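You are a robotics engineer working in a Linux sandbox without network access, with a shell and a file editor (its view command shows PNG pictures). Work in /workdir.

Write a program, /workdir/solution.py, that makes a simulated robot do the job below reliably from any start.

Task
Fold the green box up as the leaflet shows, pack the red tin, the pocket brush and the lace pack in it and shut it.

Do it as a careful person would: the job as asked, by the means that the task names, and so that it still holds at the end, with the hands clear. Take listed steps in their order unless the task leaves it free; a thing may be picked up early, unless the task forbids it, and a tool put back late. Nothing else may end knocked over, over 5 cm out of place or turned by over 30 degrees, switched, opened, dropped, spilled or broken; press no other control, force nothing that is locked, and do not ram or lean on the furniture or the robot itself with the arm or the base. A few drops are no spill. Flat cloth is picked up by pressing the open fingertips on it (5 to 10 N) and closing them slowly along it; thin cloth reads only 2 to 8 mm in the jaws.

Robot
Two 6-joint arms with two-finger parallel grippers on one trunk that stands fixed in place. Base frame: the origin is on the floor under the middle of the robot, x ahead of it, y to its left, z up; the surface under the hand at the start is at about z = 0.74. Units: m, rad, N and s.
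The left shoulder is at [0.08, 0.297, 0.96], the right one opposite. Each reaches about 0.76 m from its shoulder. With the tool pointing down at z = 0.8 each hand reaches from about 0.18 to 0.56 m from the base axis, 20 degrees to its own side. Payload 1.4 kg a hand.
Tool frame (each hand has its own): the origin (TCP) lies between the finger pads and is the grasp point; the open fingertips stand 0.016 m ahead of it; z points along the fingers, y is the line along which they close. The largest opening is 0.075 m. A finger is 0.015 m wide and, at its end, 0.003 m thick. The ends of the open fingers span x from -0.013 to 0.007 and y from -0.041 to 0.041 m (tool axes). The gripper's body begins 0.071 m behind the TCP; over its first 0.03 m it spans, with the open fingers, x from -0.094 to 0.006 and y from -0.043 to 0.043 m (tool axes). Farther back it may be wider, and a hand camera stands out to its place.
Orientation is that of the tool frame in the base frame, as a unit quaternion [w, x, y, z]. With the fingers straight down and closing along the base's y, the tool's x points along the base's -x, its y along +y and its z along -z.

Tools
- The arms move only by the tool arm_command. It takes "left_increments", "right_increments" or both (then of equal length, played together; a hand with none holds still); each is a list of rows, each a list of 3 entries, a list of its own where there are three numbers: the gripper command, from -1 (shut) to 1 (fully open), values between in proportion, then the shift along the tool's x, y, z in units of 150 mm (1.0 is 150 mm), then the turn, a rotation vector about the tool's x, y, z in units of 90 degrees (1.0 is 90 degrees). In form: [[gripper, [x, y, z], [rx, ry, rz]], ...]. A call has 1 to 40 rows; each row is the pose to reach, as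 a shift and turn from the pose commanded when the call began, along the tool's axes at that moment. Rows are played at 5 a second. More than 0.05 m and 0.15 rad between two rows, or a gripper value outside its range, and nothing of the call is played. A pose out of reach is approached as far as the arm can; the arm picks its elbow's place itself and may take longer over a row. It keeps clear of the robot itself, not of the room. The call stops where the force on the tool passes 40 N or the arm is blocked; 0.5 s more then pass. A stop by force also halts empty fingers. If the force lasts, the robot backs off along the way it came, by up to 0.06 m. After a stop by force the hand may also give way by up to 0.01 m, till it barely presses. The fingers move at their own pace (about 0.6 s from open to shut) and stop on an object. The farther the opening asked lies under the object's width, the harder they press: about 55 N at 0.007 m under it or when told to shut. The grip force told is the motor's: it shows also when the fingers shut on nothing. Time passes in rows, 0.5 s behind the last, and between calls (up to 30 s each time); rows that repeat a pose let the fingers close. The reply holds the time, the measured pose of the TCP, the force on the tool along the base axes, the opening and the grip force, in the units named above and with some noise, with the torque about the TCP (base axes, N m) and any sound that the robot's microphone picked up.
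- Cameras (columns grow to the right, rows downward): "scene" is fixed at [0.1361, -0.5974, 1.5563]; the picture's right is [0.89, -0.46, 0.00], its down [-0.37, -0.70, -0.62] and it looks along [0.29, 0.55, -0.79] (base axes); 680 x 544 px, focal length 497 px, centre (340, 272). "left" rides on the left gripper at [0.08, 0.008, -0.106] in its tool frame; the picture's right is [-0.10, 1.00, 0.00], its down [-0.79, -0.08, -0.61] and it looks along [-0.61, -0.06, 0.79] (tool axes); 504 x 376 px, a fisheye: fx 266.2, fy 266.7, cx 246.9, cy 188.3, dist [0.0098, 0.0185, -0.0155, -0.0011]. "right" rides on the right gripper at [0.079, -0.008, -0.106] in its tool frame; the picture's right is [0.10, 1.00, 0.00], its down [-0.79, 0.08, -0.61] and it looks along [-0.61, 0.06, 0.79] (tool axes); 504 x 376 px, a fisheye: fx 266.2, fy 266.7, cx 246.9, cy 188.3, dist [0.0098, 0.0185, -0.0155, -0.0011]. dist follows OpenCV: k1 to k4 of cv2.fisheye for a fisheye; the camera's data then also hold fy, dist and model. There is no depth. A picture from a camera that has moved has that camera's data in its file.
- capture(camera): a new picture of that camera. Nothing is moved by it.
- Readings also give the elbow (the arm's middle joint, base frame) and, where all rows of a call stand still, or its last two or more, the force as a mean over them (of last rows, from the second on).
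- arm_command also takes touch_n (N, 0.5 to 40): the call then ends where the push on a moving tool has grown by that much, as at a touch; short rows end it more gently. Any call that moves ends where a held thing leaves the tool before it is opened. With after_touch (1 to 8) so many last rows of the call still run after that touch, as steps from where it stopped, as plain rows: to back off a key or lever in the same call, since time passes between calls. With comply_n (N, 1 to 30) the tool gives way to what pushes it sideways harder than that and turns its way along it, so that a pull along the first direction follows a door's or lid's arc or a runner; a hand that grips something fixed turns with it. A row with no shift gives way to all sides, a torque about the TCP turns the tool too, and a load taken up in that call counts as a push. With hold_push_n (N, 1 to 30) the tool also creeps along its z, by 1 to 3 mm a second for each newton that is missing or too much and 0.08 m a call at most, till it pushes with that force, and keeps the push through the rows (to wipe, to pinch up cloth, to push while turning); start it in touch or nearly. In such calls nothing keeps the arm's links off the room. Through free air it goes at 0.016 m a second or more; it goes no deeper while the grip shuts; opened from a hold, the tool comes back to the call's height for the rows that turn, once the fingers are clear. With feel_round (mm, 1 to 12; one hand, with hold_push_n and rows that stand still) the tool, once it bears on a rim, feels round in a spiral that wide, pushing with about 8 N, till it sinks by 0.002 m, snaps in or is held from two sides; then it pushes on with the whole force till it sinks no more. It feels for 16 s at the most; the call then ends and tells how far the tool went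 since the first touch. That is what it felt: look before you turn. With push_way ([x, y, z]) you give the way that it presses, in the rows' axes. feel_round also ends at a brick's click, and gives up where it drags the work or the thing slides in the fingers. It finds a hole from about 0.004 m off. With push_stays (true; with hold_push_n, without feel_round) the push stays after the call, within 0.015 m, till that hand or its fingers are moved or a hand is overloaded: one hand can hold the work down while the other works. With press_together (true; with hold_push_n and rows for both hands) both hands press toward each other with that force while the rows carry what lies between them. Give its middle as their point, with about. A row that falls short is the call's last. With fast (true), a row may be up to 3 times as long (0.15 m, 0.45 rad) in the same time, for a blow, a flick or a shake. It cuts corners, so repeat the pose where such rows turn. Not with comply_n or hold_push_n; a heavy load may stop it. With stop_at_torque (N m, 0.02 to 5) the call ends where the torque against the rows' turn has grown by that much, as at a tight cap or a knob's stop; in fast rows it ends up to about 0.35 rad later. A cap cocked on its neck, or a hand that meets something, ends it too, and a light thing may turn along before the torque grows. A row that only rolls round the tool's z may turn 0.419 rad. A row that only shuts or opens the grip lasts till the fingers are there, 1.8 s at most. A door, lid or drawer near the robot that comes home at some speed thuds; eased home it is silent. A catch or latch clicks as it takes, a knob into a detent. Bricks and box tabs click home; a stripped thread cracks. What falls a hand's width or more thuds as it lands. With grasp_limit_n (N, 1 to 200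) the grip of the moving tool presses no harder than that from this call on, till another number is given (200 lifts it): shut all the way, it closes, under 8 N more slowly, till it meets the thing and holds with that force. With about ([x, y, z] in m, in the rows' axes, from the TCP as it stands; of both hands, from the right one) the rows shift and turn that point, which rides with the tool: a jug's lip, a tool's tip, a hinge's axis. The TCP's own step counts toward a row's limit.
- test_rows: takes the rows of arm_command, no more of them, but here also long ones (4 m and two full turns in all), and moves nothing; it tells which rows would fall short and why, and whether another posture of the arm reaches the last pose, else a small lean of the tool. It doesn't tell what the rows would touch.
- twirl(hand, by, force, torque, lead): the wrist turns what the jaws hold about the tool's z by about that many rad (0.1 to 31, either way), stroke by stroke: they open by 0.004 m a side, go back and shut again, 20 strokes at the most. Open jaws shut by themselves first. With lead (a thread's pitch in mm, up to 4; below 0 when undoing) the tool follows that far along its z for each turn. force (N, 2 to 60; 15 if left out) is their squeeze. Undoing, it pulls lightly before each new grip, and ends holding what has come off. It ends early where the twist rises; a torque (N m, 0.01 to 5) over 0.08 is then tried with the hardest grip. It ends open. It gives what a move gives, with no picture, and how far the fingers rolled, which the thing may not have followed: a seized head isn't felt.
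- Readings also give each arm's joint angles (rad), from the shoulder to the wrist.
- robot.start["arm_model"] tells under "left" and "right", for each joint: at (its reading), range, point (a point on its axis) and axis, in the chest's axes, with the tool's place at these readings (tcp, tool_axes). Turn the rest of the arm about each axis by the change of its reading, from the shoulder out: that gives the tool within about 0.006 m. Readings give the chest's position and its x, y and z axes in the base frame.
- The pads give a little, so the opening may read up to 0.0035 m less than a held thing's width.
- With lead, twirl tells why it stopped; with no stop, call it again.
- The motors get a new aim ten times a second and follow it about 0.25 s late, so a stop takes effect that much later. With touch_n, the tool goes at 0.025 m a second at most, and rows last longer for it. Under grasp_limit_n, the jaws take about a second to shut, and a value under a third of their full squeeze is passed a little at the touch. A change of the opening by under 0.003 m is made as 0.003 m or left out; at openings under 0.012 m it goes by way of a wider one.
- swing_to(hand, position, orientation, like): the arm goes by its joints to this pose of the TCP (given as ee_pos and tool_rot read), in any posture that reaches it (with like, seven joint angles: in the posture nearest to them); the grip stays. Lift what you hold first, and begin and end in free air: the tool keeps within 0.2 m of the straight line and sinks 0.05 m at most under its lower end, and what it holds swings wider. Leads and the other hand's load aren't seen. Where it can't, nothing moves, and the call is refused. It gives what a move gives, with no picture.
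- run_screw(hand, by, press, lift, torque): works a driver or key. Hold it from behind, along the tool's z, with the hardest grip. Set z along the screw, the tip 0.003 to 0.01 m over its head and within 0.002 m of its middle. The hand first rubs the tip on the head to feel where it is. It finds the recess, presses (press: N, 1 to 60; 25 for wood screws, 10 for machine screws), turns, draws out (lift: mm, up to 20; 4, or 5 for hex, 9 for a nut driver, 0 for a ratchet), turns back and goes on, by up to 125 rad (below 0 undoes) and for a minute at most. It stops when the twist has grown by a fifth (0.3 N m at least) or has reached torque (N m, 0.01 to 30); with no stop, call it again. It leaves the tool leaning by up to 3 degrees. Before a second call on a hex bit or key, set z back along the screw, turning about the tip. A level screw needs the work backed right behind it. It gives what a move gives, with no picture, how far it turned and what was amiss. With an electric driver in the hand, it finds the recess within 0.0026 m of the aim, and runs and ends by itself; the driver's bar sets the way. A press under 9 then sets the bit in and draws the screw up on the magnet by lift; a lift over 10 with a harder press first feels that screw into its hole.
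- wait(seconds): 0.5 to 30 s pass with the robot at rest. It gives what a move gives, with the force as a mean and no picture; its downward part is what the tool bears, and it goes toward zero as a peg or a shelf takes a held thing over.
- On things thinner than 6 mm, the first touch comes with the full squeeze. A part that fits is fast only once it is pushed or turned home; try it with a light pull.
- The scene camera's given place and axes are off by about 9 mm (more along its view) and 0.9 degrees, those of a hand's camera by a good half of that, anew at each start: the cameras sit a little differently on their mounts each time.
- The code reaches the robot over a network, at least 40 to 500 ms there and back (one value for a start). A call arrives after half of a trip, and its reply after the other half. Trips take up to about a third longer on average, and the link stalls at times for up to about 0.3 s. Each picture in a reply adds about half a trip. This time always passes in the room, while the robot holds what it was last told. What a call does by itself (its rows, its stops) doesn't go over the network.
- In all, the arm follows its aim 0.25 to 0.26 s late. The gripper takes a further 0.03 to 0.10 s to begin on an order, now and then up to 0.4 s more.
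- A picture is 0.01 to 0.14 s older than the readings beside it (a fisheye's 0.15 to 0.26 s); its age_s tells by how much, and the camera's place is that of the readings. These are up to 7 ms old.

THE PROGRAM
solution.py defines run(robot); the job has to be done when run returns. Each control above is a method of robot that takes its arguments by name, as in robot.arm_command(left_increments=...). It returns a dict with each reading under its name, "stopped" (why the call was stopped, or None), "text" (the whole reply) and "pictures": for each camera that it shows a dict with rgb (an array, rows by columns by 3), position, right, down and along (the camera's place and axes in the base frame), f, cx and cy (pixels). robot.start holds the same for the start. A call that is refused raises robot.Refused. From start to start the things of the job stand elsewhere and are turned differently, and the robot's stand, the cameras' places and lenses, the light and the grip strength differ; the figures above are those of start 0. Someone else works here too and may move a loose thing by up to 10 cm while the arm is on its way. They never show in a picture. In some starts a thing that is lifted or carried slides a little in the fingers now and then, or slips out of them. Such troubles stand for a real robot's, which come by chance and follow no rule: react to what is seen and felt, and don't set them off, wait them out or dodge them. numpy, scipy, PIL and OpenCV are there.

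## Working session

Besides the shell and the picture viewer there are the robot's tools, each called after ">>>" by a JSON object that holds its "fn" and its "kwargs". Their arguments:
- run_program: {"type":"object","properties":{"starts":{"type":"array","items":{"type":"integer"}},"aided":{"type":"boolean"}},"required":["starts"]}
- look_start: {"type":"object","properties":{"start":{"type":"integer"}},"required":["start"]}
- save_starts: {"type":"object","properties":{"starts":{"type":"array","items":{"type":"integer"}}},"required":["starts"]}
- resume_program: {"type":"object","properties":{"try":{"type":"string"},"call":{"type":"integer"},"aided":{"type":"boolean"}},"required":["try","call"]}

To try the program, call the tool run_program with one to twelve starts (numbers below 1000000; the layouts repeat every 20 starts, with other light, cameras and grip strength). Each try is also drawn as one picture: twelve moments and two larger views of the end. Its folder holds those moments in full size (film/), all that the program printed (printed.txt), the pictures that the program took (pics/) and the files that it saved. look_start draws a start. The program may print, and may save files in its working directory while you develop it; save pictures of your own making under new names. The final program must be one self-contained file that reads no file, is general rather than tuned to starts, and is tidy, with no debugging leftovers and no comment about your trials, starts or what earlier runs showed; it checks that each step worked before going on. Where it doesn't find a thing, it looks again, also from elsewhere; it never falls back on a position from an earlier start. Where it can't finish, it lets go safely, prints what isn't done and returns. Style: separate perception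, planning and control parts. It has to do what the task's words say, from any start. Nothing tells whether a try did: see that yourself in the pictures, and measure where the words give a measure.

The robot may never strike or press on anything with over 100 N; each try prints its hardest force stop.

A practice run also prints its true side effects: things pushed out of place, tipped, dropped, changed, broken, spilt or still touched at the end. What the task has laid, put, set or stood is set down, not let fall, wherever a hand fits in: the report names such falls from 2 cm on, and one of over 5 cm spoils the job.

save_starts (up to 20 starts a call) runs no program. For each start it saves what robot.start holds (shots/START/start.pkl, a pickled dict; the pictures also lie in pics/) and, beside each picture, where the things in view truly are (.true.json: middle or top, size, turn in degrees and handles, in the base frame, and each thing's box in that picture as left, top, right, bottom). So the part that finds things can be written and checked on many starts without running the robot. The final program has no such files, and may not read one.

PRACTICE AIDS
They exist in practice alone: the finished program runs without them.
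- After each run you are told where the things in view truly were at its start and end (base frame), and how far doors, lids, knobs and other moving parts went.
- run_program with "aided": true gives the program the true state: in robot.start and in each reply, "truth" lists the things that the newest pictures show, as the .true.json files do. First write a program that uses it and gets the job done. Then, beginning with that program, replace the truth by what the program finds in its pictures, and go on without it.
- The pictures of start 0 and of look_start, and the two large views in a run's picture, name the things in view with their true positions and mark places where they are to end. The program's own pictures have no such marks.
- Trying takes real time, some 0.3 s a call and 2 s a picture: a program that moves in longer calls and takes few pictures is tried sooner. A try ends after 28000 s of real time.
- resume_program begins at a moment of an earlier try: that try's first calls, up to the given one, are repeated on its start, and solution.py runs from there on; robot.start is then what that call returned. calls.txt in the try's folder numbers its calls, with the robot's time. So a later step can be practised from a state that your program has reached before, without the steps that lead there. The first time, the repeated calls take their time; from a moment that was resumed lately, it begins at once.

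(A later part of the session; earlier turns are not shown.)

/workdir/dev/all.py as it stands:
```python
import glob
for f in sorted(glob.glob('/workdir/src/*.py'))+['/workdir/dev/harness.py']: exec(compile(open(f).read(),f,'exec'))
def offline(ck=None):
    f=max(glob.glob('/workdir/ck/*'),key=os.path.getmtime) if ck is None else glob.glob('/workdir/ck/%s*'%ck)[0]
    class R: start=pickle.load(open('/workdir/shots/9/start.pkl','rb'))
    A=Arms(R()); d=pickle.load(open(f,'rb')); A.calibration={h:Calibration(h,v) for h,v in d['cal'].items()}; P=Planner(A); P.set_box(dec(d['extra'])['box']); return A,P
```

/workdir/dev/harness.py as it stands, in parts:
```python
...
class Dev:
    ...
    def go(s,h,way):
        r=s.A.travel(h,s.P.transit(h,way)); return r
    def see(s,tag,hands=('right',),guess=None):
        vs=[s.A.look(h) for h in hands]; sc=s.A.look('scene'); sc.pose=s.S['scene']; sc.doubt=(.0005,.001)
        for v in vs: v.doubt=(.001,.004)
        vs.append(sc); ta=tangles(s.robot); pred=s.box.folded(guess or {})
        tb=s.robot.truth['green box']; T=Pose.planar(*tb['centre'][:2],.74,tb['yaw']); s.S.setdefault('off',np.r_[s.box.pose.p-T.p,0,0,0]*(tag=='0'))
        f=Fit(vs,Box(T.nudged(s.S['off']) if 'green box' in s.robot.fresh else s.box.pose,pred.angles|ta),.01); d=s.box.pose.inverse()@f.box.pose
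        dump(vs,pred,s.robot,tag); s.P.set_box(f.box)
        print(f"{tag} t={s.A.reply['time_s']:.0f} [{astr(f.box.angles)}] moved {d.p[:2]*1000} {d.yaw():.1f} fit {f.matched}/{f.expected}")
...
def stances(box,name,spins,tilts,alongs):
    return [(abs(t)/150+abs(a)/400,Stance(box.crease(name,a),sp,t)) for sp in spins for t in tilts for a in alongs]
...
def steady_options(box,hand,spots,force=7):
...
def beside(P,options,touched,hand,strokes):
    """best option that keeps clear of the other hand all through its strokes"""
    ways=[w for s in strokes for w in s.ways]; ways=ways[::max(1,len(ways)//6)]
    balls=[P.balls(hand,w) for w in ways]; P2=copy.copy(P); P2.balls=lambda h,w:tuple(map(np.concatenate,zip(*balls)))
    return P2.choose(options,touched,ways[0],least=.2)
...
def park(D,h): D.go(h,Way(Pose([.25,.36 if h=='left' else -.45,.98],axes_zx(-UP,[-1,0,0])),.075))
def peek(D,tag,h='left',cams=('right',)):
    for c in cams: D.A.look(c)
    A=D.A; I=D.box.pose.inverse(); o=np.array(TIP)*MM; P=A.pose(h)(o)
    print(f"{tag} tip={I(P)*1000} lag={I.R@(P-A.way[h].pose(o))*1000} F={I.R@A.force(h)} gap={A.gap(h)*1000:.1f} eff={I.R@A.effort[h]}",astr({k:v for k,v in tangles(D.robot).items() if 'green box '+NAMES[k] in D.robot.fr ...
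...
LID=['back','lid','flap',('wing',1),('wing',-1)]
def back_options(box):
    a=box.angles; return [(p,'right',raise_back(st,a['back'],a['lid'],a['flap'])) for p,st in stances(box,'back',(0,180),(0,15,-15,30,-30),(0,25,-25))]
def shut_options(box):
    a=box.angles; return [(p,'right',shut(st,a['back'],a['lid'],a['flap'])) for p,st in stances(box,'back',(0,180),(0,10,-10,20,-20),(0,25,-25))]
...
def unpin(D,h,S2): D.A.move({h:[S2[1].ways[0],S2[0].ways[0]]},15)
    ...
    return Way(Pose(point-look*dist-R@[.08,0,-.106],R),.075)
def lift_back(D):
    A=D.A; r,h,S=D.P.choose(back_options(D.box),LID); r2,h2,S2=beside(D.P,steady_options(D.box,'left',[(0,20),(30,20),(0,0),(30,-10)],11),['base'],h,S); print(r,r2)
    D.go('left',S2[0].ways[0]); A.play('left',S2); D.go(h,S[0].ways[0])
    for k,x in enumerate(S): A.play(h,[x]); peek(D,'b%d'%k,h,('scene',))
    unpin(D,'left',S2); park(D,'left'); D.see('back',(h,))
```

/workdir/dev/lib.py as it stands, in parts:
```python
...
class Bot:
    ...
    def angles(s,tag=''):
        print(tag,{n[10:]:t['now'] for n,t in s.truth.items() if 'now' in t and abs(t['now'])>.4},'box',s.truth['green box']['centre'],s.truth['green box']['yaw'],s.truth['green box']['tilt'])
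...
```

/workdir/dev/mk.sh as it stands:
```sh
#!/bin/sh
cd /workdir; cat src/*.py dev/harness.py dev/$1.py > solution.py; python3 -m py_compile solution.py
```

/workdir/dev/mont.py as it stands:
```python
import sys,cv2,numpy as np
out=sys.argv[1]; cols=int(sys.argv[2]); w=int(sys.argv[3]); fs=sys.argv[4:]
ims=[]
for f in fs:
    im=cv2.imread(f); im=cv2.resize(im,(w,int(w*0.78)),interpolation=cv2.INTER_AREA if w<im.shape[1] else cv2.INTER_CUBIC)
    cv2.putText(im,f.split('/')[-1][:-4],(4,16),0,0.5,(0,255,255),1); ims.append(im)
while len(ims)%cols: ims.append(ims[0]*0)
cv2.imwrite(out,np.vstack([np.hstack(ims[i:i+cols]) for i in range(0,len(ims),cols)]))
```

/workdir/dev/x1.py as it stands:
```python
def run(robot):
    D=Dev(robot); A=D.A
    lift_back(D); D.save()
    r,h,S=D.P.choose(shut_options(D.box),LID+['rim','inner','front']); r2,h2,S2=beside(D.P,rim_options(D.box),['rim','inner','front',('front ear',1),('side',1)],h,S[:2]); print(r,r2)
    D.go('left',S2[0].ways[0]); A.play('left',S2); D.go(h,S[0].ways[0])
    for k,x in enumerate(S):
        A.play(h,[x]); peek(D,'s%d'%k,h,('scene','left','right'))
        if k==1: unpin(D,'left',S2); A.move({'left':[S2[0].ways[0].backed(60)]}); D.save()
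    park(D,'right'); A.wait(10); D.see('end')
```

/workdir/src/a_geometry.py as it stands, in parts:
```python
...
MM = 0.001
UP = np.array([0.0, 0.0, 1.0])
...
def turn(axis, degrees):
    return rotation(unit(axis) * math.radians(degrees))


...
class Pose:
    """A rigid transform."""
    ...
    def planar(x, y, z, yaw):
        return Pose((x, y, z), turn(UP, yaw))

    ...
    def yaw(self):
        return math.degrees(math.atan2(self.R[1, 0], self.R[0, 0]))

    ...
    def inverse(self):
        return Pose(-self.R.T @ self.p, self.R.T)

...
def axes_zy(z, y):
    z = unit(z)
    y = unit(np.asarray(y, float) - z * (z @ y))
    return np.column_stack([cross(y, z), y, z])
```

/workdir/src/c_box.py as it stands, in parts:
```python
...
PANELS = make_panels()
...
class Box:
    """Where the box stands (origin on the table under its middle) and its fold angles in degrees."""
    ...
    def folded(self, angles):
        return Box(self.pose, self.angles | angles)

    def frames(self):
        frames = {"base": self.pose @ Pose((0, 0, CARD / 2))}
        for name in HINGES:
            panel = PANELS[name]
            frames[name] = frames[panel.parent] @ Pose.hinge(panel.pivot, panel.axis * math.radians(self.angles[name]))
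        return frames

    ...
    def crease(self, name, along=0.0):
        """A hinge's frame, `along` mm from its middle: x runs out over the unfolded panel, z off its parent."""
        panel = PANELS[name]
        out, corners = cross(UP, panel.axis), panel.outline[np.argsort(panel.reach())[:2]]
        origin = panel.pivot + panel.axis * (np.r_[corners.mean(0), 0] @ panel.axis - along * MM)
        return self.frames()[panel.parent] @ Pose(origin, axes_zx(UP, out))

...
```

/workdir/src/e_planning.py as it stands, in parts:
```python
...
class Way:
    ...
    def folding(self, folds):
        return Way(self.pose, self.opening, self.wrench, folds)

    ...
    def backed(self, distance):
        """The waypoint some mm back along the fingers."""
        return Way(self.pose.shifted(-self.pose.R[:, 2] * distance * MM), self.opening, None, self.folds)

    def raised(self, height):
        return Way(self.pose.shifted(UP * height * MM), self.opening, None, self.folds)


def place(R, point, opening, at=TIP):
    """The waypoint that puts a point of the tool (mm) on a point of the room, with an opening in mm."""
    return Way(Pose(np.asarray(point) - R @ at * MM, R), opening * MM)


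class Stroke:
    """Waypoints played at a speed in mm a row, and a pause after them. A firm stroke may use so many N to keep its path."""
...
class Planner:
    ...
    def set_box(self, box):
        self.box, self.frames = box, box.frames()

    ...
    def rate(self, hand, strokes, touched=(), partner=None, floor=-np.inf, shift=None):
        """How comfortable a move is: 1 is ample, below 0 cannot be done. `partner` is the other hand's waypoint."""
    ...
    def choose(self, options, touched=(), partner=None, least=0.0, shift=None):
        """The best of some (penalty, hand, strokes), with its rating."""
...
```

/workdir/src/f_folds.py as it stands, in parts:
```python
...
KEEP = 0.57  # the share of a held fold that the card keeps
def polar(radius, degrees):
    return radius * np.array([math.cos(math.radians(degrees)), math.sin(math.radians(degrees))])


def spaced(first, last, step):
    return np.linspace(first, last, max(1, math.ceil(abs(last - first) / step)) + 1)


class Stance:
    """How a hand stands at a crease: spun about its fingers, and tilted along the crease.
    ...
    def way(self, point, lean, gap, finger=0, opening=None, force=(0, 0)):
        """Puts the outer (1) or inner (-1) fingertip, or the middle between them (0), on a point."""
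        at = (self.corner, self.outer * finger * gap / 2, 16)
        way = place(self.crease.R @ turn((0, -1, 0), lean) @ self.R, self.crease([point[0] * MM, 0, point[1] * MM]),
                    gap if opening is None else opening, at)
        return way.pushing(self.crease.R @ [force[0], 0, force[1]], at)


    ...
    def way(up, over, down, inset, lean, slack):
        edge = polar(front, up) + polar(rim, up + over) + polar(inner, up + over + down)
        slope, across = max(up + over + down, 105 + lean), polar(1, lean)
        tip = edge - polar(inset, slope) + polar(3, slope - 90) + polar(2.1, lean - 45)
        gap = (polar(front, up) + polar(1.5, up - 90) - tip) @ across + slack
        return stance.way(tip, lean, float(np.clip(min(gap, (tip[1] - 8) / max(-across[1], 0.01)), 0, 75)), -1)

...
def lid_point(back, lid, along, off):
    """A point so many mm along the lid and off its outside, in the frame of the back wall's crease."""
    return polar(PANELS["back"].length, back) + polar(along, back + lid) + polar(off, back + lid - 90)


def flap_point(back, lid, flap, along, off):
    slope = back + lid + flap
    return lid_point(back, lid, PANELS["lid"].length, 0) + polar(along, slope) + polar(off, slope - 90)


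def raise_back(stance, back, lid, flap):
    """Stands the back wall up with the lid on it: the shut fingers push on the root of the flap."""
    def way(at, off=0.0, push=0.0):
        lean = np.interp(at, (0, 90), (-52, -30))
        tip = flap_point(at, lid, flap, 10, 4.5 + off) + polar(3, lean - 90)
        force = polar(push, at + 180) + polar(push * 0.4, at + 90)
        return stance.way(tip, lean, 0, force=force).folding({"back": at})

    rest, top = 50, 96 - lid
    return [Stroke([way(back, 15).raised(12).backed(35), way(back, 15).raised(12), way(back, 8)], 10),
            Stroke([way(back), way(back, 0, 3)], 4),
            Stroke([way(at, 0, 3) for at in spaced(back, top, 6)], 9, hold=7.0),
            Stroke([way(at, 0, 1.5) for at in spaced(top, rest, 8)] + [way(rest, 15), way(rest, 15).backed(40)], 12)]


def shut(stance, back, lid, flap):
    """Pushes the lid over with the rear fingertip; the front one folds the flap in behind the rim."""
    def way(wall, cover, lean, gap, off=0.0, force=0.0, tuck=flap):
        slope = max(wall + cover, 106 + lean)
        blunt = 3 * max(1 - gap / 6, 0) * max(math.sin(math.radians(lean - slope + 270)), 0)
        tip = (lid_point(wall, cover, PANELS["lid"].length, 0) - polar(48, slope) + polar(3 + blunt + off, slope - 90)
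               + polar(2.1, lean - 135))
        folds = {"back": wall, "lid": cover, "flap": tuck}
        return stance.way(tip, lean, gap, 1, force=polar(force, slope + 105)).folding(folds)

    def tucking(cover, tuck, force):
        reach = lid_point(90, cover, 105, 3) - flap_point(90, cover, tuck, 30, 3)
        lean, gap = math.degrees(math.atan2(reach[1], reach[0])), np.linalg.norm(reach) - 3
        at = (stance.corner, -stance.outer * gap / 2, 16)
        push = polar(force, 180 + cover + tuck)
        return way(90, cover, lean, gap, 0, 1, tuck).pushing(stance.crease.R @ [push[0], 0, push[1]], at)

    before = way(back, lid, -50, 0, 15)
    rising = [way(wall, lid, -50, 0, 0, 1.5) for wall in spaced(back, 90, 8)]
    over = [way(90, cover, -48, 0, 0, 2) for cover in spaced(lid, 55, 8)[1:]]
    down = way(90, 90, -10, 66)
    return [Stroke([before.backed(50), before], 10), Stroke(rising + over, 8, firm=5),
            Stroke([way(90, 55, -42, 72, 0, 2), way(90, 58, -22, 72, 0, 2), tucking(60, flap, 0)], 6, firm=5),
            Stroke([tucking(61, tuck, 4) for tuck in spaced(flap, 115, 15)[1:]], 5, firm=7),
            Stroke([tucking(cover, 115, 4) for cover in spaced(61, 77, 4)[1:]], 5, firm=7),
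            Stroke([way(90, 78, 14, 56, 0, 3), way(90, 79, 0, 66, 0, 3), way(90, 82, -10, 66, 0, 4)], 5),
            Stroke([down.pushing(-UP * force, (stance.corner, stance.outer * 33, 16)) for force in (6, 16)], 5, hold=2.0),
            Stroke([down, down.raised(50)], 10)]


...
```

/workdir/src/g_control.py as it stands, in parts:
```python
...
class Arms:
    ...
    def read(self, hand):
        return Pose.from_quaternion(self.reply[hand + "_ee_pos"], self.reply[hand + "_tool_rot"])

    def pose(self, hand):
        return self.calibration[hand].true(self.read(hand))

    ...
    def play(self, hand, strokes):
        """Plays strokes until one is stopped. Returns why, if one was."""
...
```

View /workdir/v/m.png

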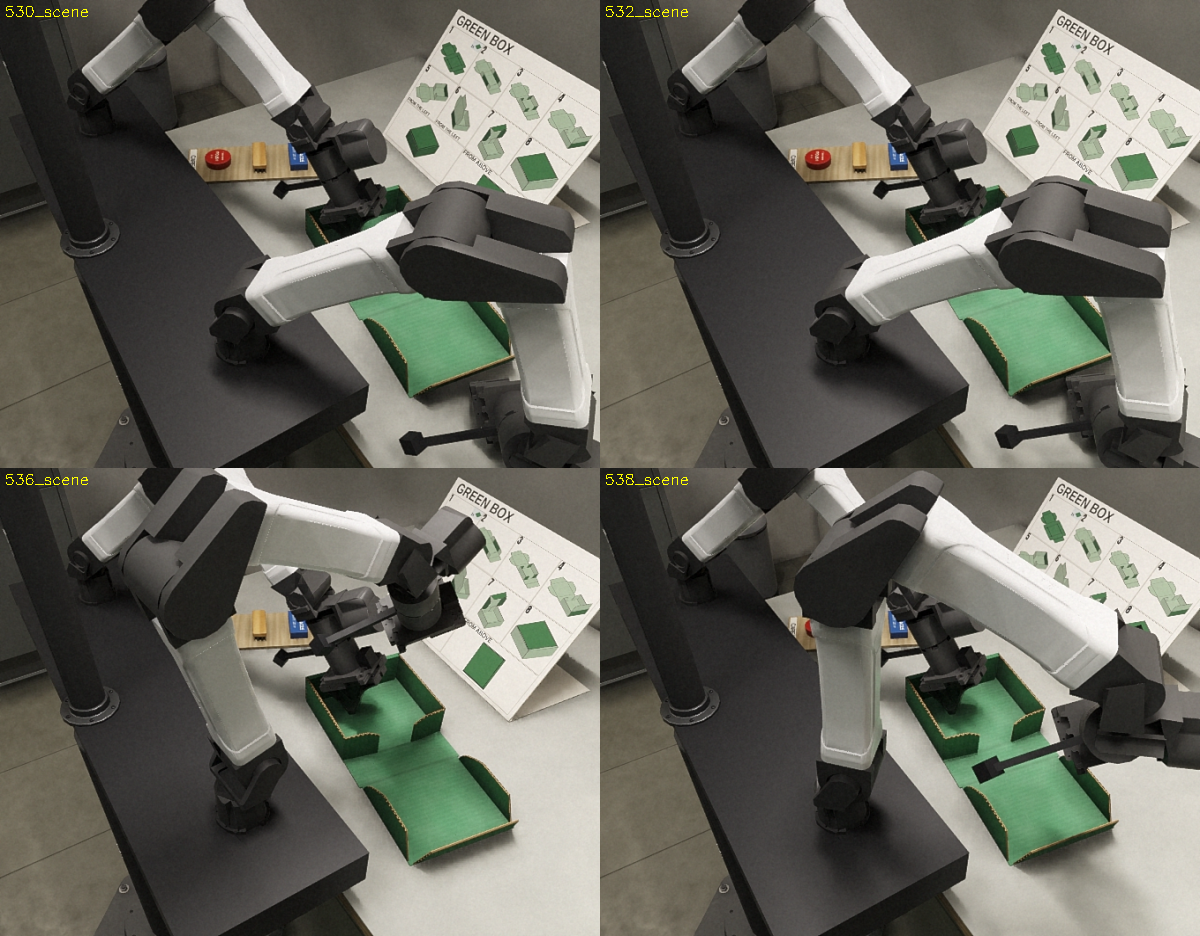

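```bash
cd /workdir && python3 - <<'E'
s=open('src/f_folds.py').read()
a=s.index('def raise_back'); b=s.index('def shut(')
s=s[:a]+'''def raise_back(box, wing, spin, first, last):
    """Stands the back wall up by a clamped wing of the lid; the hand tilts from `first` to `last` on the way."""
    begin, top, side = box.angles["back"], 94 - box.angles["lid"], wing[1]

    def held(at, gap=0):
        frame = box.folded({"back": at}).frames()[wing]
        tilt = np.interp(at, (begin, top), (first, last))
        R = axes_zy(box.pose.R @ turn((1, 0, 0), tilt) @ -UP, frame.R[:, 2]) @ turn(UP, spin)
        return place(R, frame(np.array([121 * side, 245, 0]) * MM), gap, (-3, 0, 4)).folding({"back": at})

    rest = KEEP * top
    return [Stroke([held(begin, 26).backed(45), held(begin, 26)], 10), Stroke([held(begin)] * 2),
            Stroke([held(at) for at in spaced(begin, top, 8)], 12, hold=7.0),
            Stroke([held(at) for at in spaced(top, rest, 8)] + [held(rest, 26)] * 2 + [held(rest, 26).backed(50)], 14)]


'''+s[b:]
open('src/f_folds.py','w').write(s)
s=open('dev/harness.py').read()
a=s.index('def back_options'); b=s.index('def shut_options')
s=s[:a]+'''def back_options(box): return [((94-l+f)/100,'right',raise_back(box,('wing',s),sp,f,l)) for s in(1,-1) for sp in(0,180) for f in(-48,-40,-30) for l in(45,35,25,15) if l-f<=94]
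'''+s[b:]
open('dev/harness.py','w').write(s)
E
cat > dev/t3.py <<'E'
exec(open('/workdir/dev/all.py').read())
A,P=offline('971'); I=P.box.pose.inverse(); box=P.box
for s in(1,-1):
 for sp in(0,180):
  print(s,sp,[[round(P.rate('right',raise_back(box,('wing',s),sp,f,l),LID),1) for l in(45,35,25,15)] for f in(-48,-40,-30)])
r,h,S=P.choose(back_options(box),LID); print(r,beside(P,steady_options(box,'left',[(0,20),(30,20),(0,0),(30,-10)],11),['base'],h,S)[0])
E
ls -t ck | head -3; python3 dev/t3.py
```

```text
1024.9_0.268_0.358_0.980_0.321_-0.400_0.953.pkl
971.0_0.268_0.354_0.977_0.247_-0.454_0.977.pkl
651.2_0.267_0.354_0.977_0.244_-0.453_0.978.pkl
1 0 [[-2.4, -2.0, -1.5, -1.1], [-2.4, -2.0, -1.5, -1.1], [-2.4, -2.0, -1.5, -1.1]]
1 180 [[-1.6, -1.6, -1.6, -1.6], [-1.1, -1.1, -1.1, -1.1], [-0.4, -0.3, -0.3, -0.3]]
-1 0 [[-2.4, -1.3, -0.8, -0.8], [-2.4, -1.3, -0.4, -0.2], [-2.4, -1.3, -0.4, 0.2]]
-1 180 [[-1.8, -0.8, -0.1, 0.4], [-1.8, -0.8, -0.1, 0.4], [-1.8, -0.8, -0.1, 0.4]]
0.3617118248325958 1.0
```

```bash
cd /workdir && python3 - <<'E'
s=open('src/f_folds.py').read()
s=s.replace("def raise_back(box, wing, spin, first, last):","def raise_back(box, wing, bend, spin, first, last):")
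s=s.replace('''        frame = box.folded({"back": at}).frames()[wing]
''','''        frame = box.folded({"back": at, wing: box.angles[wing] + bend * (gap == 0) * min(at / 30, 1)}).frames()[wing]
''')
s=s.replace("R = axes_zy(box.pose.R @ turn((1, 0, 0), tilt) @ -UP, frame.R[:, 2]) @ turn(UP, spin)",
"R = frame.R @ turn(UP, side * (at - tilt)) @ axes_zy((-side, 0, 0), UP) @ turn(UP, spin)")
open('src/f_folds.py','w').write(s)
s=open('dev/harness.py').read()
s=s.replace("raise_back(box,('wing',s),sp,f,l)) for s in(1,-1)","raise_back(box,('wing',s),b,sp,f,l)) for s,b in((1,0),(-1,0),(-1,20))")
open('dev/harness.py','w').write(s)
E
cat > dev/t3.py <<'E'
exec(open('/workdir/dev/all.py').read())
A,P=offline('971'); I=P.box.pose.inverse(); box=P.box
S=raise_back(box,('wing',-1),20,0,-40,35); print([(I.R@w.pose.R)[:,2].round(2) for w in S[2].ways[::3]])
for pose in(box.pose,Pose.planar(.37,-.2,.74,180),Pose.planar(.36,-.2,.74,195),Pose.planar(.36,-.25,.74,190)):
 box=Box(pose,box.angles); P.set_box(box); print(pose.p,pose.yaw())
 for s,b in((1,0),(-1,0),(-1,20)):
  for sp in(0,180):
   print(' ',s,b,sp,[[round(P.rate('right',raise_back(box,('wing',s),b,sp,f,l),LID),1) for l in(45,35,25,15)] for f in(-48,-40,-30)])
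E
python3 dev/t3.py
```

```text
[array([-0. , -0.6, -0.8]), array([-0.2, -0.4, -0.9]), array([-0.2, -0.1, -1. ]), array([-0.2,  0.2, -0.9]), array([-0.2,  0.5, -0.8])]
[ 0.4 -0.1  0.7] 171.61664789869096
  1 0 0 [[-2.4, -2.0, -1.5, -1.1], [-2.4, -2.0, -1.5, -1.1], [-2.4, -2.0, -1.5, -1.1]]
  1 0 180 [[-1.6, -1.6, -1.6, -1.6], [-1.1, -1.1, -1.1, -1.1], [-0.5, -0.3, -0.3, -0.3]]
  -1 0 0 [[-2.3, -1.0, -0.7, -0.7], [-2.3, -1.0, -0.3, -0.2], [-2.3, -1.0, -0.3, 0.3]]
  -1 0 180 [[-1.5, -0.6, -0.0, 0.4], [-1.5, -0.6, -0.0, 0.4], [-1.5, -0.6, -0.0, 0.4]]
  -1 20 0 [[-0.7, -0.7, -0.7, -0.7], [-0.2, -0.2, -0.2, -0.2], [0.3, 0.4, 0.1, 0.1]]
  -1 20 180 [[0.3, 0.1, 0.1, 0.1], [0.3, 0.1, 0.1, 0.2], [0.3, 0.1, 0.1, 0.1]]
[ 0.4 -0.2  0.7] 180.0
  1 0 0 [[-1.4, -0.7, -0.1, 0.1], [-1.4, -0.7, -0.1, 0.5], [-1.4, -0.7, -0.1, 0.5]]
  1 0 180 [[-2.4, -2.4, -2.4, -2.4], [-2.0, -2.0, -2.0, -2.0], [-1.5, -1.5, -1.5, -1.5]]
  -1 0 0 [[-1.6, -1.6, -1.6, -1.6], [-1.1, -1.1, -1.1, -1.1], [-0.6, -0.6, -0.6, -0.6]]
  -1 0 180 [[-1.7, -1.7, -1.7, -1.7], [-0.9, -0.9, -0.9, -0.9], [-0.0, 0.4, 0.4, 0.4]]
  -1 20 0 [[-1.6, -1.6, -1.6, -1.6], [-1.1, -1.1, -1.1, -1.1], [-0.6, -0.6, -0.6, -0.6]]
  -1 20 180 [[-1.7, -1.7, -1.7, -1.7], [-0.9, -0.9, -0.9, -0.9], [0.4, 0.1, 0.1, 0.1]]
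[ 0.4 -0.2  0.7] -165.00000000000003
  1 0 0 [[-1.6, -1.6, -1.6, -1.6], [-0.6, -0.6, -0.6, -0.6], [-0.0, 0.4, 0.4, 0.4]]
  1 0 180 [[-2.7, -2.7, -2.7, -2.7], [-2.4, -2.4, -2.4, -2.4], [-2.0, -2.0, -2.0, -2.0]]
  -1 0 0 [[-2.2, -2.2, -2.2, -2.2], [-1.8, -1.8, -1.8, -1.8], [-1.1, -1.1, -1.1, -1.1]]
  -1 0 180 [[-3.5, -3.5, -3.5, -3.5], [-2.6, -2.6, -2.6, -2.6], [-1.5, -1.5, -1.5, -1.5]]
  -1 20 0 [[-2.2, -2.2, -2.2, -2.2], [-1.8, -1.8, -1.8, -1.8], [-1.1, -1.1, -1.1, -1.2]]
  -1 20 180 [[-3.5, -3.5, -3.5, -3.5], [-2.6, -2.6, -2.6, -2.6], [-1.5, -1.5, -1.5, -1.5]]
[ 0.4 -0.2  0.7] -170.0
  1 0 0 [[-2.4, -2.4, -2.4, -2.4], [-1.0, -1.0, -1.0, -1.0], [0.1, 0.1, 0.1, 0.1]]
  1 0 180 [[-2.9, -2.9, -2.9, -2.9], [-2.6, -2.6, -2.6, -2.6], [-2.2, -2.2, -2.2, -2.2]]
  -1 0 0 [[-2.3, -2.3, -2.3, -2.3], [-1.9, -1.9, -1.9, -1.9], [-1.4, -1.4, -1.4, -1.4]]
  -1 0 180 [[-3.9, -3.9, -3.9, -3.9], [-3.0, -3.0, -3.0, -3.0], [-1.8, -1.8, -1.8, -1.8]]
  -1 20 0 [[-2.3, -2.3, -2.3, -2.3], [-1.9, -1.9, -1.9, -1.9], [-1.4, -1.4, -1.4, -1.4]]
  -1 20 180 [[-3.9, -3.9, -3.9, -3.9], [-3.0, -3.0, -3.0, -3.0], [-1.8, -1.8, -1.8, -1.8]]
```

```bash
cd /workdir && python3 - <<'E'
s=open('src/f_folds.py').read()
a=s.index('def raise_back'); b=s.index('def shut(')
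s=s[:a]+'''def raise_back(stance, back, lid, flap):
    """Stands the back wall up with the lid on it: the shut fingers push on the root of the flap."""
    def way(at, off=0.0, push=0.0, lift=0.0):
        lean = np.interp(at, (0, 90), (-52, -30))
        tip = flap_point(at, lid, flap, 7, 2 + off) + polar(3, lean - 90) * 0 + polar(3, lean)
        return stance.way(tip, lean, 0, force=polar(push, at + 180) + polar(lift, at + 90)).folding({"back": at})

    rest, top = 50, 96 - lid
    return [Stroke([way(back, 15).raised(12).backed(35), way(back, 15).raised(12), way(back, 8)], 10),
            Stroke([way(back), way(back, 0, 8)], 5),
            Stroke([way(at, 0, np.interp(at, (0, 50), (8, 5)), 1.5) for at in spaced(back, top, 6)], 9, hold=7.0),
            Stroke([way(at, 0, 2) for at in spaced(top, rest, 8)] + [way(rest, 15), way(rest, 15).backed(40)], 12)]


'''.replace(" + polar(3, lean - 90) * 0 + polar(3, lean)"," - polar(3, lean + 180)")+s[b:]
s=s.replace(" - polar(3, lean + 180)"," + polar(3, lean)")
open('src/f_folds.py','w').write(s)
s=open('dev/harness.py').read()
a=s.index('def back_options'); b=s.index('def shut_options')
s=s[:a]+'''def back_options(box):
    a=box.angles; return [(p,'right',raise_back(st,a['back'],a['lid'],a['flap'])) for p,st in stances(box,'back',(0,180),(0,15,-15,30,-30),(0,25,-25))]
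'''+s[b:]
s=s.replace("[(0,20),(30,20),(0,0),(30,-10)],11)","[(0,20),(30,20),(0,0),(30,-10)],14)")
open('dev/harness.py','w').write(s)
E
cat > dev/t3.py <<'E'
exec(open('/workdir/dev/all.py').read())
A,P=offline('971'); I=P.box.pose.inverse(); box=P.box
r,h,S=P.choose(back_options(box),LID); print(r,beside(P,steady_options(box,'left',[(0,20),(30,20),(0,0),(30,-10)],14),['base'],h,S)[0])
w=S[1].ways[0]; print(I(w.pose(np.array([[-3,3,16],[-3,-3,16]])*MM))*1000)
E
python3 dev/t3.py; sed -i "s/    r,h,S=D.P.choose(shut_options/    if D.box.angles['back']<30: return\n    r,h,S=D.P.choose(shut_options/" dev/x1.py; sh dev/mk.sh x1
```

```text
1.0 1.0
[[ -8.7 301.   10.4]
 [ -8.7 304.6   5.7]]
```

```bash
cd /workdir && sed -i 's/flap_point(at, lid, flap, 7, 2 + off) + polar(3, lean)/flap_point(at, lid, flap, 6, off + 1.5)/' src/f_folds.py && python3 dev/t3.py && sh dev/mk.sh x1
```

```text
0.9057676732617362 1.0
[[ -9.7 296.4  10.6]
 [ -9.7 300.1   5.8]]
```

>>> {"fn": "resume_program", "kwargs": {"try": "040_start14", "call": 460, "aided": true}}

```text
start 14: the program ran to its end; ended at 1027 s after 19 calls; force stops 0; side effects: none; picture: runs/042_start14/film.png
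truly, at the start (base frame, m): green box middle [0.362, -0.159, 0.741], turned 175.0 degrees; red tin middle [0.261, 0.217, 0.757], turned -117.0 degrees; green box inside top [0.362, -0.161, 0.743], turned 175.0 degrees; pocket brush middle [0.337, 0.178, 0.758], turned -117.0 degrees; lace pack middle [0.408, 0.142, 0.756], turned -117.0 degrees; goods board middle [0.328, 0.183, 0.744], turned -117.0 degrees; green box right side middle [0.242, -0.148, 0.741], turned to -0.0 degrees (shut 90.0, open 0.0); green box right front ear middle [0.252, -0.041, 0.741], turned to -0.0 degrees (shut 90.0, open 0.0); green box front wall middle [0.373, -0.049, 0.741], turned to -0.0 degrees (shut 90.0, open 0.0); green box right back ear middle [0.232, -0.255, 0.741], turned to 0.0 degrees (shut 90.0, open 0.0); green box back wall middle [0.352, -0.269, 0.741], turned to -0.0 degrees (shut 90.0, open 0.0); green box wall top middle [0.376, -0.017, 0.741], turned to -0.0 degrees (shut 90.0, open 0.0); green box inner wall middle [0.379, 0.015, 0.741], turned to -0.0 degrees (shut 90.0, open 0.0); green box left side middle [0.482, -0.171, 0.741], turned to 0.0 degrees (shut 90.0, open 0.0); green box left front ear middle [0.492, -0.063, 0.741], turned to -0.0 degrees (shut 90.0, open 0.0); green box left back ear middle [0.472, -0.278, 0.741], turned to 0.0 degrees (shut 90.0, open 0.0)
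truly, at the end (base frame, m): green box middle [0.384, -0.149, 0.741], turned 171.0 degrees; red tin middle [0.261, 0.217, 0.757], turned -117.0 degrees; green box inside top [0.384, -0.151, 0.743], turned 171.0 degrees; pocket brush middle [0.337, 0.178, 0.758], turned -117.0 degrees; lace pack middle [0.408, 0.142, 0.756], turned -117.0 degrees; green box lid flap middle [0.339, -0.436, 0.807], turned to 72.5 degrees (shut 90.0, open 0.0); green box right lid wing middle [0.266, -0.345, 0.787], turned to 92.4 degrees (shut 90.0, open 0.0); green box lid middle [0.351, -0.361, 0.764], turned to 8.6 degrees (shut 90.0, open 0.0); green box left lid wing middle [0.436, -0.372, 0.787], turned to 92.9 degrees (shut 90.0, open 0.0); green box back wall middle [0.367, -0.259, 0.744], turned to 4.9 degrees (shut 90.0, open 0.0); green box right back ear middle [0.31, -0.22, 0.771], turned to 84.5 degrees (shut 90.0, open 0.0); green box left back ear middle [0.433, -0.239, 0.771], turned to 84.6 degrees (shut 90.0, open 0.0); goods board middle [0.328, 0.183, 0.744], turned -117.0 degrees; green box right side middle [0.294, -0.135, 0.771], turned to 89.7 degrees (shut 90.0, open 0.0); green box left side middle [0.475, -0.164, 0.771], turned to 89.8 degrees (shut 90.0, open 0.0); green box wall top middle [0.396, -0.072, 0.799], turned to 94.4 degrees (shut 90.0, open 0.0)
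truly, parts that move: green box right side turns from 90 (shut) to 0 (open) degrees: -0 at the start, -0 to 89.8 on the way, 89.7 at the end; green box right front ear turns from 90 (shut) to 0 (open) degrees: -0 at the start, -0 to -0 on the way, -0 at the end; green box front wall turns from 90 (shut) to 0 (open) degrees: -0 at the start, -0 to 89.5 on the way, 89.5 at the end; green box right back ear turns from 90 (shut) to 0 (open) degrees: 0 at the start, 0 to 84.5 on the way, 84.5 at the end; green box back wall turns from 90 (shut) to 0 (open) degrees: -0 at the start, -0 to 4.9 on the way, 4.9 at the end; green box wall top turns from 90 (shut) to 0 (open) degrees: -0 at the start, -0 to 94.4 on the way, 94.4 at the end; green box inner wall turns from 90 (shut) to 0 (open) degrees: -0 at the start, -0 to 84.9 on the way, 84.9 at the end; green box left side turns from 90 (shut) to 0 (open) degrees: 0 at the start, 0 to 89.8 on the way, 89.8 at the end
0.9057676732617362 1.0
b0 tip=[ -9.7 309.    7.1] lag=[-0.   3.3  1.7] F=[0.6 0.4 0.3] gap=0.0 eff=[0. 0. 0.] fr90 ri94 in85 fl70 s+90 be+84 w+92 s-90 w-93
b1 tip=[ -9.  297.4   7.8] lag=[ 0.6 -0.9 -0.3] F=[-1.3  9.  -0.8] gap=0.0 eff=[0. 0. 0.] fr90 ri94 in85 fl71 s+90 be+84 w+92 s-90 w-93
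b2 tip=[ -1.9  59.7 201.9] lag=[  7.8   4.4 -14.9] F=[-1.2  0.2  0.4] gap=0.0 eff=[0. 0. 0.] fr90 ri94 in85 ba5 li9 fl71 s+90 be+84 w+92 s-90 be-85 w-93
b3 tip=[  0.5 254.5 209.1] lag=[-0.2 -0.5  0.8] F=[ 0.4 -0.5 -0.9] gap=0.0 eff=[0. 0. 0.] fr90 ri94 in85 ba5 li9 fl72 s+90 be+84 w+92 s-90 be-85
back t=1025 [fr90 ri94 in85 ba5 li9 fl72 s+90 fe+90 be+84 w+92 s-90 fe-90 be-85 w-93] moved [ 0.3 -0.8] 0.3 fit 351/462
CHECKPOINT call 479 042_start14
```

```bash
cd /workdir && python3 - <<'E'
s=open('src/f_folds.py').read()
a=s.index('def raise_back'); b=s.index('    def tucking(')
s=s[:a]+'''def lift_lid(box, along, spin, tilt, top):
    """Starts the back wall's crease: the clamped flap lifts the lid off the table, pulling it straight."""
    back, lid, flap = (box.angles[name] for name in ("back", "lid", "flap"))

    def held(at, gap=0, pull=0):
        folds = {"back": at, "lid": lid + pull * 3}
        stance = Stance(box.folded(folds).crease("flap", along), spin, tilt)
        return stance.way(polar(26, flap), flap - 90, gap, force=(pull, 0)).folding(folds)

    rest = KEEP * top - 4
    return [Stroke([held(back, 28).backed(40), held(back, 28)], 10), Stroke([held(back)] * 2),
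            Stroke([held(at, 0, min(at - back, 16) / 8) for at in spaced(back, top, 8)], 12, hold=5.0),
            Stroke([held(at) for at in spaced(top, rest, 8)] + [held(rest, 32)] * 2 + [held(rest, 32).backed(45)], 14)]


def on_lid(stance, folds, lean, gap, off=0.0, force=0.0):
    """Puts the rear fingertip on the outside of the lid, or its flank under the lid's edge while that is low."""
    edge, slope = lid_point(folds["back"], folds["lid"], PANELS["lid"].length, 0), folds["back"] + folds["lid"]
    slope = max(slope, 106 + lean)
    blunt = 3 * max(1 - gap / 6, 0) * max(math.sin(math.radians(lean - slope + 270)), 0)
    tip = edge - polar(min(48, edge[1] - 18), slope) + polar(3 + blunt + off, slope - 90) + polar(2.1, lean - 135)
    return stance.way(tip, lean, gap, 1, force=polar(force, slope + 105)).folding(folds)


def raise_back(stance, back, lid):
    """Stands the back wall up by pushing on the lid, holds it there and lets it spring back."""
    def way(wall, bend=0.0, off=0.0, force=0.0):
        return on_lid(stance, {"back": wall, "lid": lid + bend}, -50, 0, off, force)

    rest = KEEP * 90
    return [Stroke([way(back, 0, 14).backed(50), way(back, 0, 14)], 10),
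            Stroke([way(wall, min(wall - back, 16), 0, 2) for wall in spaced(back, 92, 9)], 9, hold=7.0, firm=5),
            Stroke([way(wall) for wall in spaced(90, rest, 10)] + [way(rest, 0, 18), way(rest, 0, 18).backed(60)], 14)]


def shut(stance, back, lid, flap):
    """Pushes the lid over with the rear fingertip; the front one folds the flap in behind the rim."""
    def way(wall, cover, lean, gap, off=0.0, force=0.0, tuck=flap):
        return on_lid(stance, {"back": wall, "lid": cover, "flap": tuck}, lean, gap, off, force)

'''+s[b:]
s=s.replace('''    rising = [way(wall, lid, -50, 0, 0, 1.5) for wall in spaced(back, 90, 8)]
    over = [way(90, cover, -48, 0, 0, 2) for cover in spaced(lid, 55, 8)[1:]]''','''    rising = [way(wall, lid + (wall - back) / 3, -50, 0, 0, 1.5) for wall in spaced(back, 90, 8)]
    over = [way(90, cover, -48, 0, 0, 2) for cover in spaced(lid + (90 - back) / 3, 55, 8)[1:]]''')
open('src/f_folds.py','w').write(s)
s=open('dev/harness.py').read()
s=s.replace("raise_back(st,a['back'],a['lid'],a['flap'])","raise_back(st,a['back'],a['lid'])")
a=s.index('def lift_back')
s=s[:a]+'''def lift_options(box): return [((50-top)/40+abs(t)/150+abs(al)/400,'right',lift_lid(box,al,sp,t,top)) for top in(50,42) for sp in(0,180) for t in(0,15,-15,30,-30) for al in(0,25,-25)]
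def lift_back(D):
    A=D.A; r,h,S=D.P.choose(lift_options(D.box),LID); r1,_,S1=D.P.choose(back_options(D.box.folded({'back':22})),LID)
    r2,h2,S2=beside(D.P,steady_options(D.box,'left',[(0,20),(30,20),(0,0),(30,-10)],12),['base'],h,S+S1); print(r,r1,r2)
    D.go('left',S2[0].ways[0]); A.play('left',S2); D.go(h,S[0].ways[0]); A.play(h,S); D.see('lifted',(h,))
    r,h,S=D.P.choose(back_options(D.box),LID); D.go(h,S[0].ways[0])
    for k,x in enumerate(S): A.play(h,[x]); peek(D,'b%d'%k,h,('scene',))
    unpin(D,'left',S2); park(D,'left'); D.see('back',(h,))
'''
open('dev/harness.py','w').write(s)
E
cat > dev/t3.py <<'E'
exec(open('/workdir/dev/all.py').read())
A,P=offline('971'); I=P.box.pose.inverse(); box=P.box
r,h,S=P.choose(lift_options(box),LID); print(r,S[2].ways[-1].folds)
r1,h,S1=P.choose(back_options(box.folded({'back':22})),LID); print(r1,beside(P,steady_options(box,'left',[(0,20),(30,20),(0,0),(30,-10)],12),['base'],h,S+S1)[0])
print(P.choose(shut_options(box.folded({'back':52,'lid':3})),LID+['rim','inner','front'])[0])
E
python3 dev/t3.py; sh dev/mk.sh x1
```

```text
1.0 {'back': np.float64(50.0), 'lid': 6.0}
1.0 0.920301997218552
1.0
```

>>> {"fn": "resume_program", "kwargs": {"try": "040_start14", "call": 460, "aided": true}}

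```text
start 14: the program ran to its end; ended at 1137 s after 98 calls; force stops 0; side effects: none; picture: runs/043_start14/film.png
truly, at the start (base frame, m): green box middle [0.362, -0.159, 0.741], turned 175.0 degrees; red tin middle [0.261, 0.217, 0.757], turned -117.0 degrees; green box inside top [0.362, -0.161, 0.743], turned 175.0 degrees; pocket brush middle [0.337, 0.178, 0.758], turned -117.0 degrees; lace pack middle [0.408, 0.142, 0.756], turned -117.0 degrees; goods board middle [0.328, 0.183, 0.744], turned -117.0 degrees; green box right side middle [0.242, -0.148, 0.741], turned to -0.0 degrees (shut 90.0, open 0.0); green box right front ear middle [0.252, -0.041, 0.741], turned to -0.0 degrees (shut 90.0, open 0.0); green box front wall middle [0.373, -0.049, 0.741], turned to -0.0 degrees (shut 90.0, open 0.0); green box right back ear middle [0.232, -0.255, 0.741], turned to 0.0 degrees (shut 90.0, open 0.0); green box back wall middle [0.352, -0.269, 0.741], turned to -0.0 degrees (shut 90.0, open 0.0); green box wall top middle [0.376, -0.017, 0.741], turned to -0.0 degrees (shut 90.0, open 0.0); green box inner wall middle [0.379, 0.015, 0.741], turned to -0.0 degrees (shut 90.0, open 0.0); green box left side middle [0.482, -0.171, 0.741], turned to 0.0 degrees (shut 90.0, open 0.0); green box left front ear middle [0.492, -0.063, 0.741], turned to -0.0 degrees (shut 90.0, open 0.0); green box left back ear middle [0.472, -0.278, 0.741], turned to 0.0 degrees (shut 90.0, open 0.0)
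truly, at the end (base frame, m): green box middle [0.411, 0.031, 0.741], turned 173.0 degrees; red tin middle [0.262, 0.23, 0.757], turned -107.0 degrees; green box inside top [0.411, 0.029, 0.743], turned 173.0 degrees; pocket brush middle [0.342, 0.204, 0.758], turned -107.0 degrees; lace pack middle [0.419, 0.18, 0.756], turned -108.0 degrees; green box right side middle [0.32, 0.043, 0.771], turned to 89.7 degrees (shut 90.0, open 0.0); green box wall top middle [0.421, 0.109, 0.799], turned to 93.4 degrees (shut 90.0, open 0.0); green box right lid wing middle [0.306, -0.106, 0.86], turned to 92.3 degrees (shut 90.0, open 0.0); green box right back ear middle [0.339, -0.04, 0.771], turned to 86.3 degrees (shut 90.0, open 0.0); green box inner wall middle [0.421, 0.105, 0.771], turned to 85.9 degrees (shut 90.0, open 0.0); green box front wall middle [0.422, 0.112, 0.771], turned to 89.5 degrees (shut 90.0, open 0.0); green box lid middle [0.389, -0.134, 0.845], turned to 14.3 degrees (shut 90.0, open 0.0); green box back wall middle [0.398, -0.071, 0.761], turned to 42.4 degrees (shut 90.0, open 0.0); green box left back ear middle [0.462, -0.057, 0.771], turned to 86.3 degrees (shut 90.0, open 0.0); green box lid flap middle [0.385, -0.166, 0.931], turned to 56.0 degrees (shut 90.0, open 0.0); green box left side middle [0.502, 0.019, 0.771], turned to 89.7 degrees (shut 90.0, open 0.0)
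truly, parts that move: green box right side turns from 90 (shut) to 0 (open) degrees: -0 at the start, -0 to 89.8 on the way, 89.7 at the end; green box right front ear turns from 90 (shut) to 0 (open) degrees: -0 at the start, -0 to 89.6 on the way, 89.6 at the end; green box front wall turns from 90 (shut) to 0 (open) degrees: -0 at the start, -0 to 89.8 on the way, 89.5 at the end; green box right back ear turns from 90 (shut) to 0 (open) degrees: 0 at the start, 0 to 90.1 on the way, 86.3 at the end; green box back wall turns from 90 (shut) to 0 (open) degrees: -0 at the start, -0 to 90.4 on the way, 42.4 at the end; green box wall top turns from 90 (shut) to 0 (open) degrees: -0 at the start, -0 to 94.4 on the way, 93.4 at the end; green box inner wall turns from 90 (shut) to 0 (open) degrees: -0 at the start, -0 to 85.9 on the way, 85.9 at the end; green box left side turns from 90 (shut) to 0 (open) degrees: 0 at the start, 0 to 89.8 on the way, 89.7 at the end
1.0 1.0 0.920301997218552
lifted t=1003 [fr90 ri94 in85 ba18 fl69 s+90 fe+90 be+85 w+92 s-90 fe-90 be-85 w-93] moved [0.6 2. ] -0.3 fit 314/464
b0 tip=[ -9.5 275.   21.4] lag=[0.2 2.5 2.3] F=[0.2 0.2 1.4] gap=0.0 eff=[0. 0. 0.] fr90 ri94 in85 ba18 fl69 s+90 be+85 w+92 s-90 w-93
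  ! 484 arm_command the left forearm leant on something, up to 5 N
b1 tip=[-16.8  62.5 159.3] lag=[-7.1  9.6 -4. ] F=[-1.1  4.1  0.6] gap=0.0 eff=[ 0.7 -1.9  1.1] fr90 ri94 in85 ba90 li10 fl36 s+90 be+90 w+92 s-90 w-93
b2 tip=[  6.2 249.9 154.1] lag=[0.3 0.1 1.2] F=[-0.5 -1.  -2.9] gap=0.0 eff=[0. 0. 0.] fr90 ri94 in85 ba41 fl55 s+90 be+86 w+92 s-90 be-86
back t=1045 [fr90 ri94 in85 ba41 fl55 s+90 fe+90 be+86 w+92 s-90 fe-90 be-86 w-93] moved [-1.2 -3. ] 1.7 fit 177/316
CHECKPOINT call 493 043_start14
1.0 1.0
s0 tip=[ -8.9 231.6  92.6] lag=[0.5 1.1 0.8] F=[-0.6  0.2  1.5] gap=0.0 eff=[0. 0. 0.] fr90 ri94 in85 ba41 fl55 s+90 be+86 w+92 be-86 w-93
s1 tip=[-12.4   1.2 127.9] lag=[-3.   2.   0.8] F=[-2.5  2.8  0.7] gap=0.0 eff=[ 0.6 -2.2 -0.5] fr90 ri94 in85 ba90 li32 fl56 s+90 be+90 w+92 be-90 w-93
CHECKPOINT call 520 043_start14
s2 tip=[-12.5 -46.1 127. ] lag=[-3.2 -2.5  4.7] F=[-0.1  1.3  1.3] gap=68.4 eff=[-0.3 -0.3 -0.1] ri93 in86 ba90 li24 fl56 s+90 fe+90 be+90 w+92 be-90 w-93
s3 tip=[-11.9 -32.2 113.3] lag=[-2.5  1.5  2.8] F=[ 1.   2.9 -0.2] gap=46.0 eff=[-0.1 -4.2  0.9] fr90 ri93 in86 ba90 li22 fl56 s+90 be+90 w+92 be-90 w-93
  ! 537 arm_command right hand out of reach, approached as far as the arm can: row 1 (row 1: the arm would meet the other arm; short by 0.005 m and 0.017 rad)
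s4 tip=[-12.1 -34.   98.5] lag=[-2.8  8.2 15.2] F=[0.1 5.6 4.7] gap=45.7 eff=[-0.3 -5.  -4.9] ri93 in86 ba90 li33 fl54 s+90 be+90 w+92 s-90 be-90 w-93
s5 tip=[  2.7 -38.2  75.9] lag=[12.1 17.7 -9.1] F=[-4.  -2.4 -0.7] gap=66.8 eff=[0. 0. 0.] fr90 ri93 in86 ba82 li19 fl56 s+90 fe+90 be+89 w+92 be-89
s6 tip=[  8.  -47.8  56. ] lag=[ 17.4  17.5 -14.4] F=[0.4 2.5 6.7] gap=66.6 eff=[0. 0. 0.] ri93 in86 ba83 li17 fl56 s+90 fe+90 be+89 w+92 s-90 be-89
s7 tip=[ -8.  -58.6 122.1] lag=[1.4 6.7 1.7] F=[ 0.3 -0.7 -1.7] gap=66.8 eff=[0. 0. 0.] fr90 ri93 in86 ba68 li17 fl56 s+90 be+88 w+92 s-90 be-88
end t=1136 [fr90 ri93 in86 ba42 li14 fl56 s+90 fe+90 be+86 w+92 s-90 fe-90 be-86 w-93] moved [   2.7 -180.8] 0.4 fit 227/421
```

```bash
cd /workdir && ls runs/043_start14/pics/*.png | xargs -n1 basename | tr '\n' ' '; python3 dev/mont.py v/m.png 4 400 $(ls runs/043_start14/pics/*_scene.png | tail -13 | head -12)
```

```text
534_right.png 535_scene.png 538_scene.png 550_scene.png 552_scene.png 555_right.png 556_scene.png 563_scene.png 564_left.png 565_right.png 579_scene.png 580_left.png 581_right.png 588_scene.png 589_left.png 590_right.png 595_scene.png 596_left.png 597_right.png 602_scene.png 603_left.png 604_right.png 606_scene.png 607_left.png 608_right.png 611_scene.png 612_left.png 613_right.png 615_scene.png 616_left.png 617_right.png 621_right.png 622_scene.png 
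```

View /workdir/v/m.png

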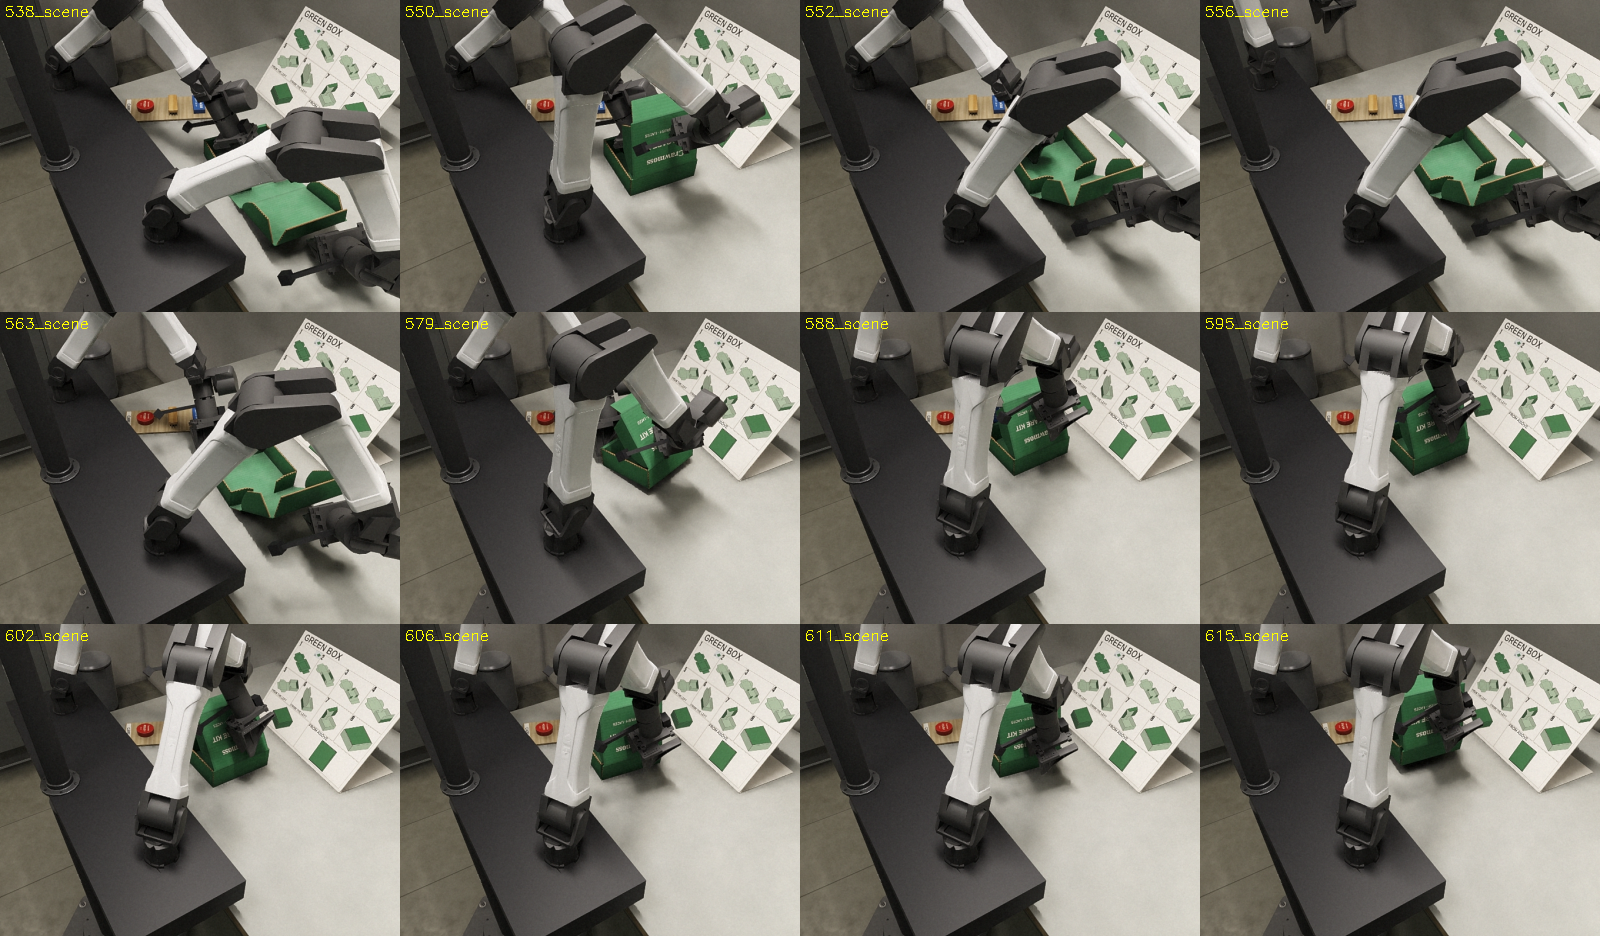

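```bash
cd /workdir && P=runs/043_start14/pics; python3 dev/mont.py v/m.png 3 520 $P/564_left.png $P/579_scene.png $P/580_left.png $P/581_right.png $P/589_left.png $P/590_right.png
```

```text
(no output)
```

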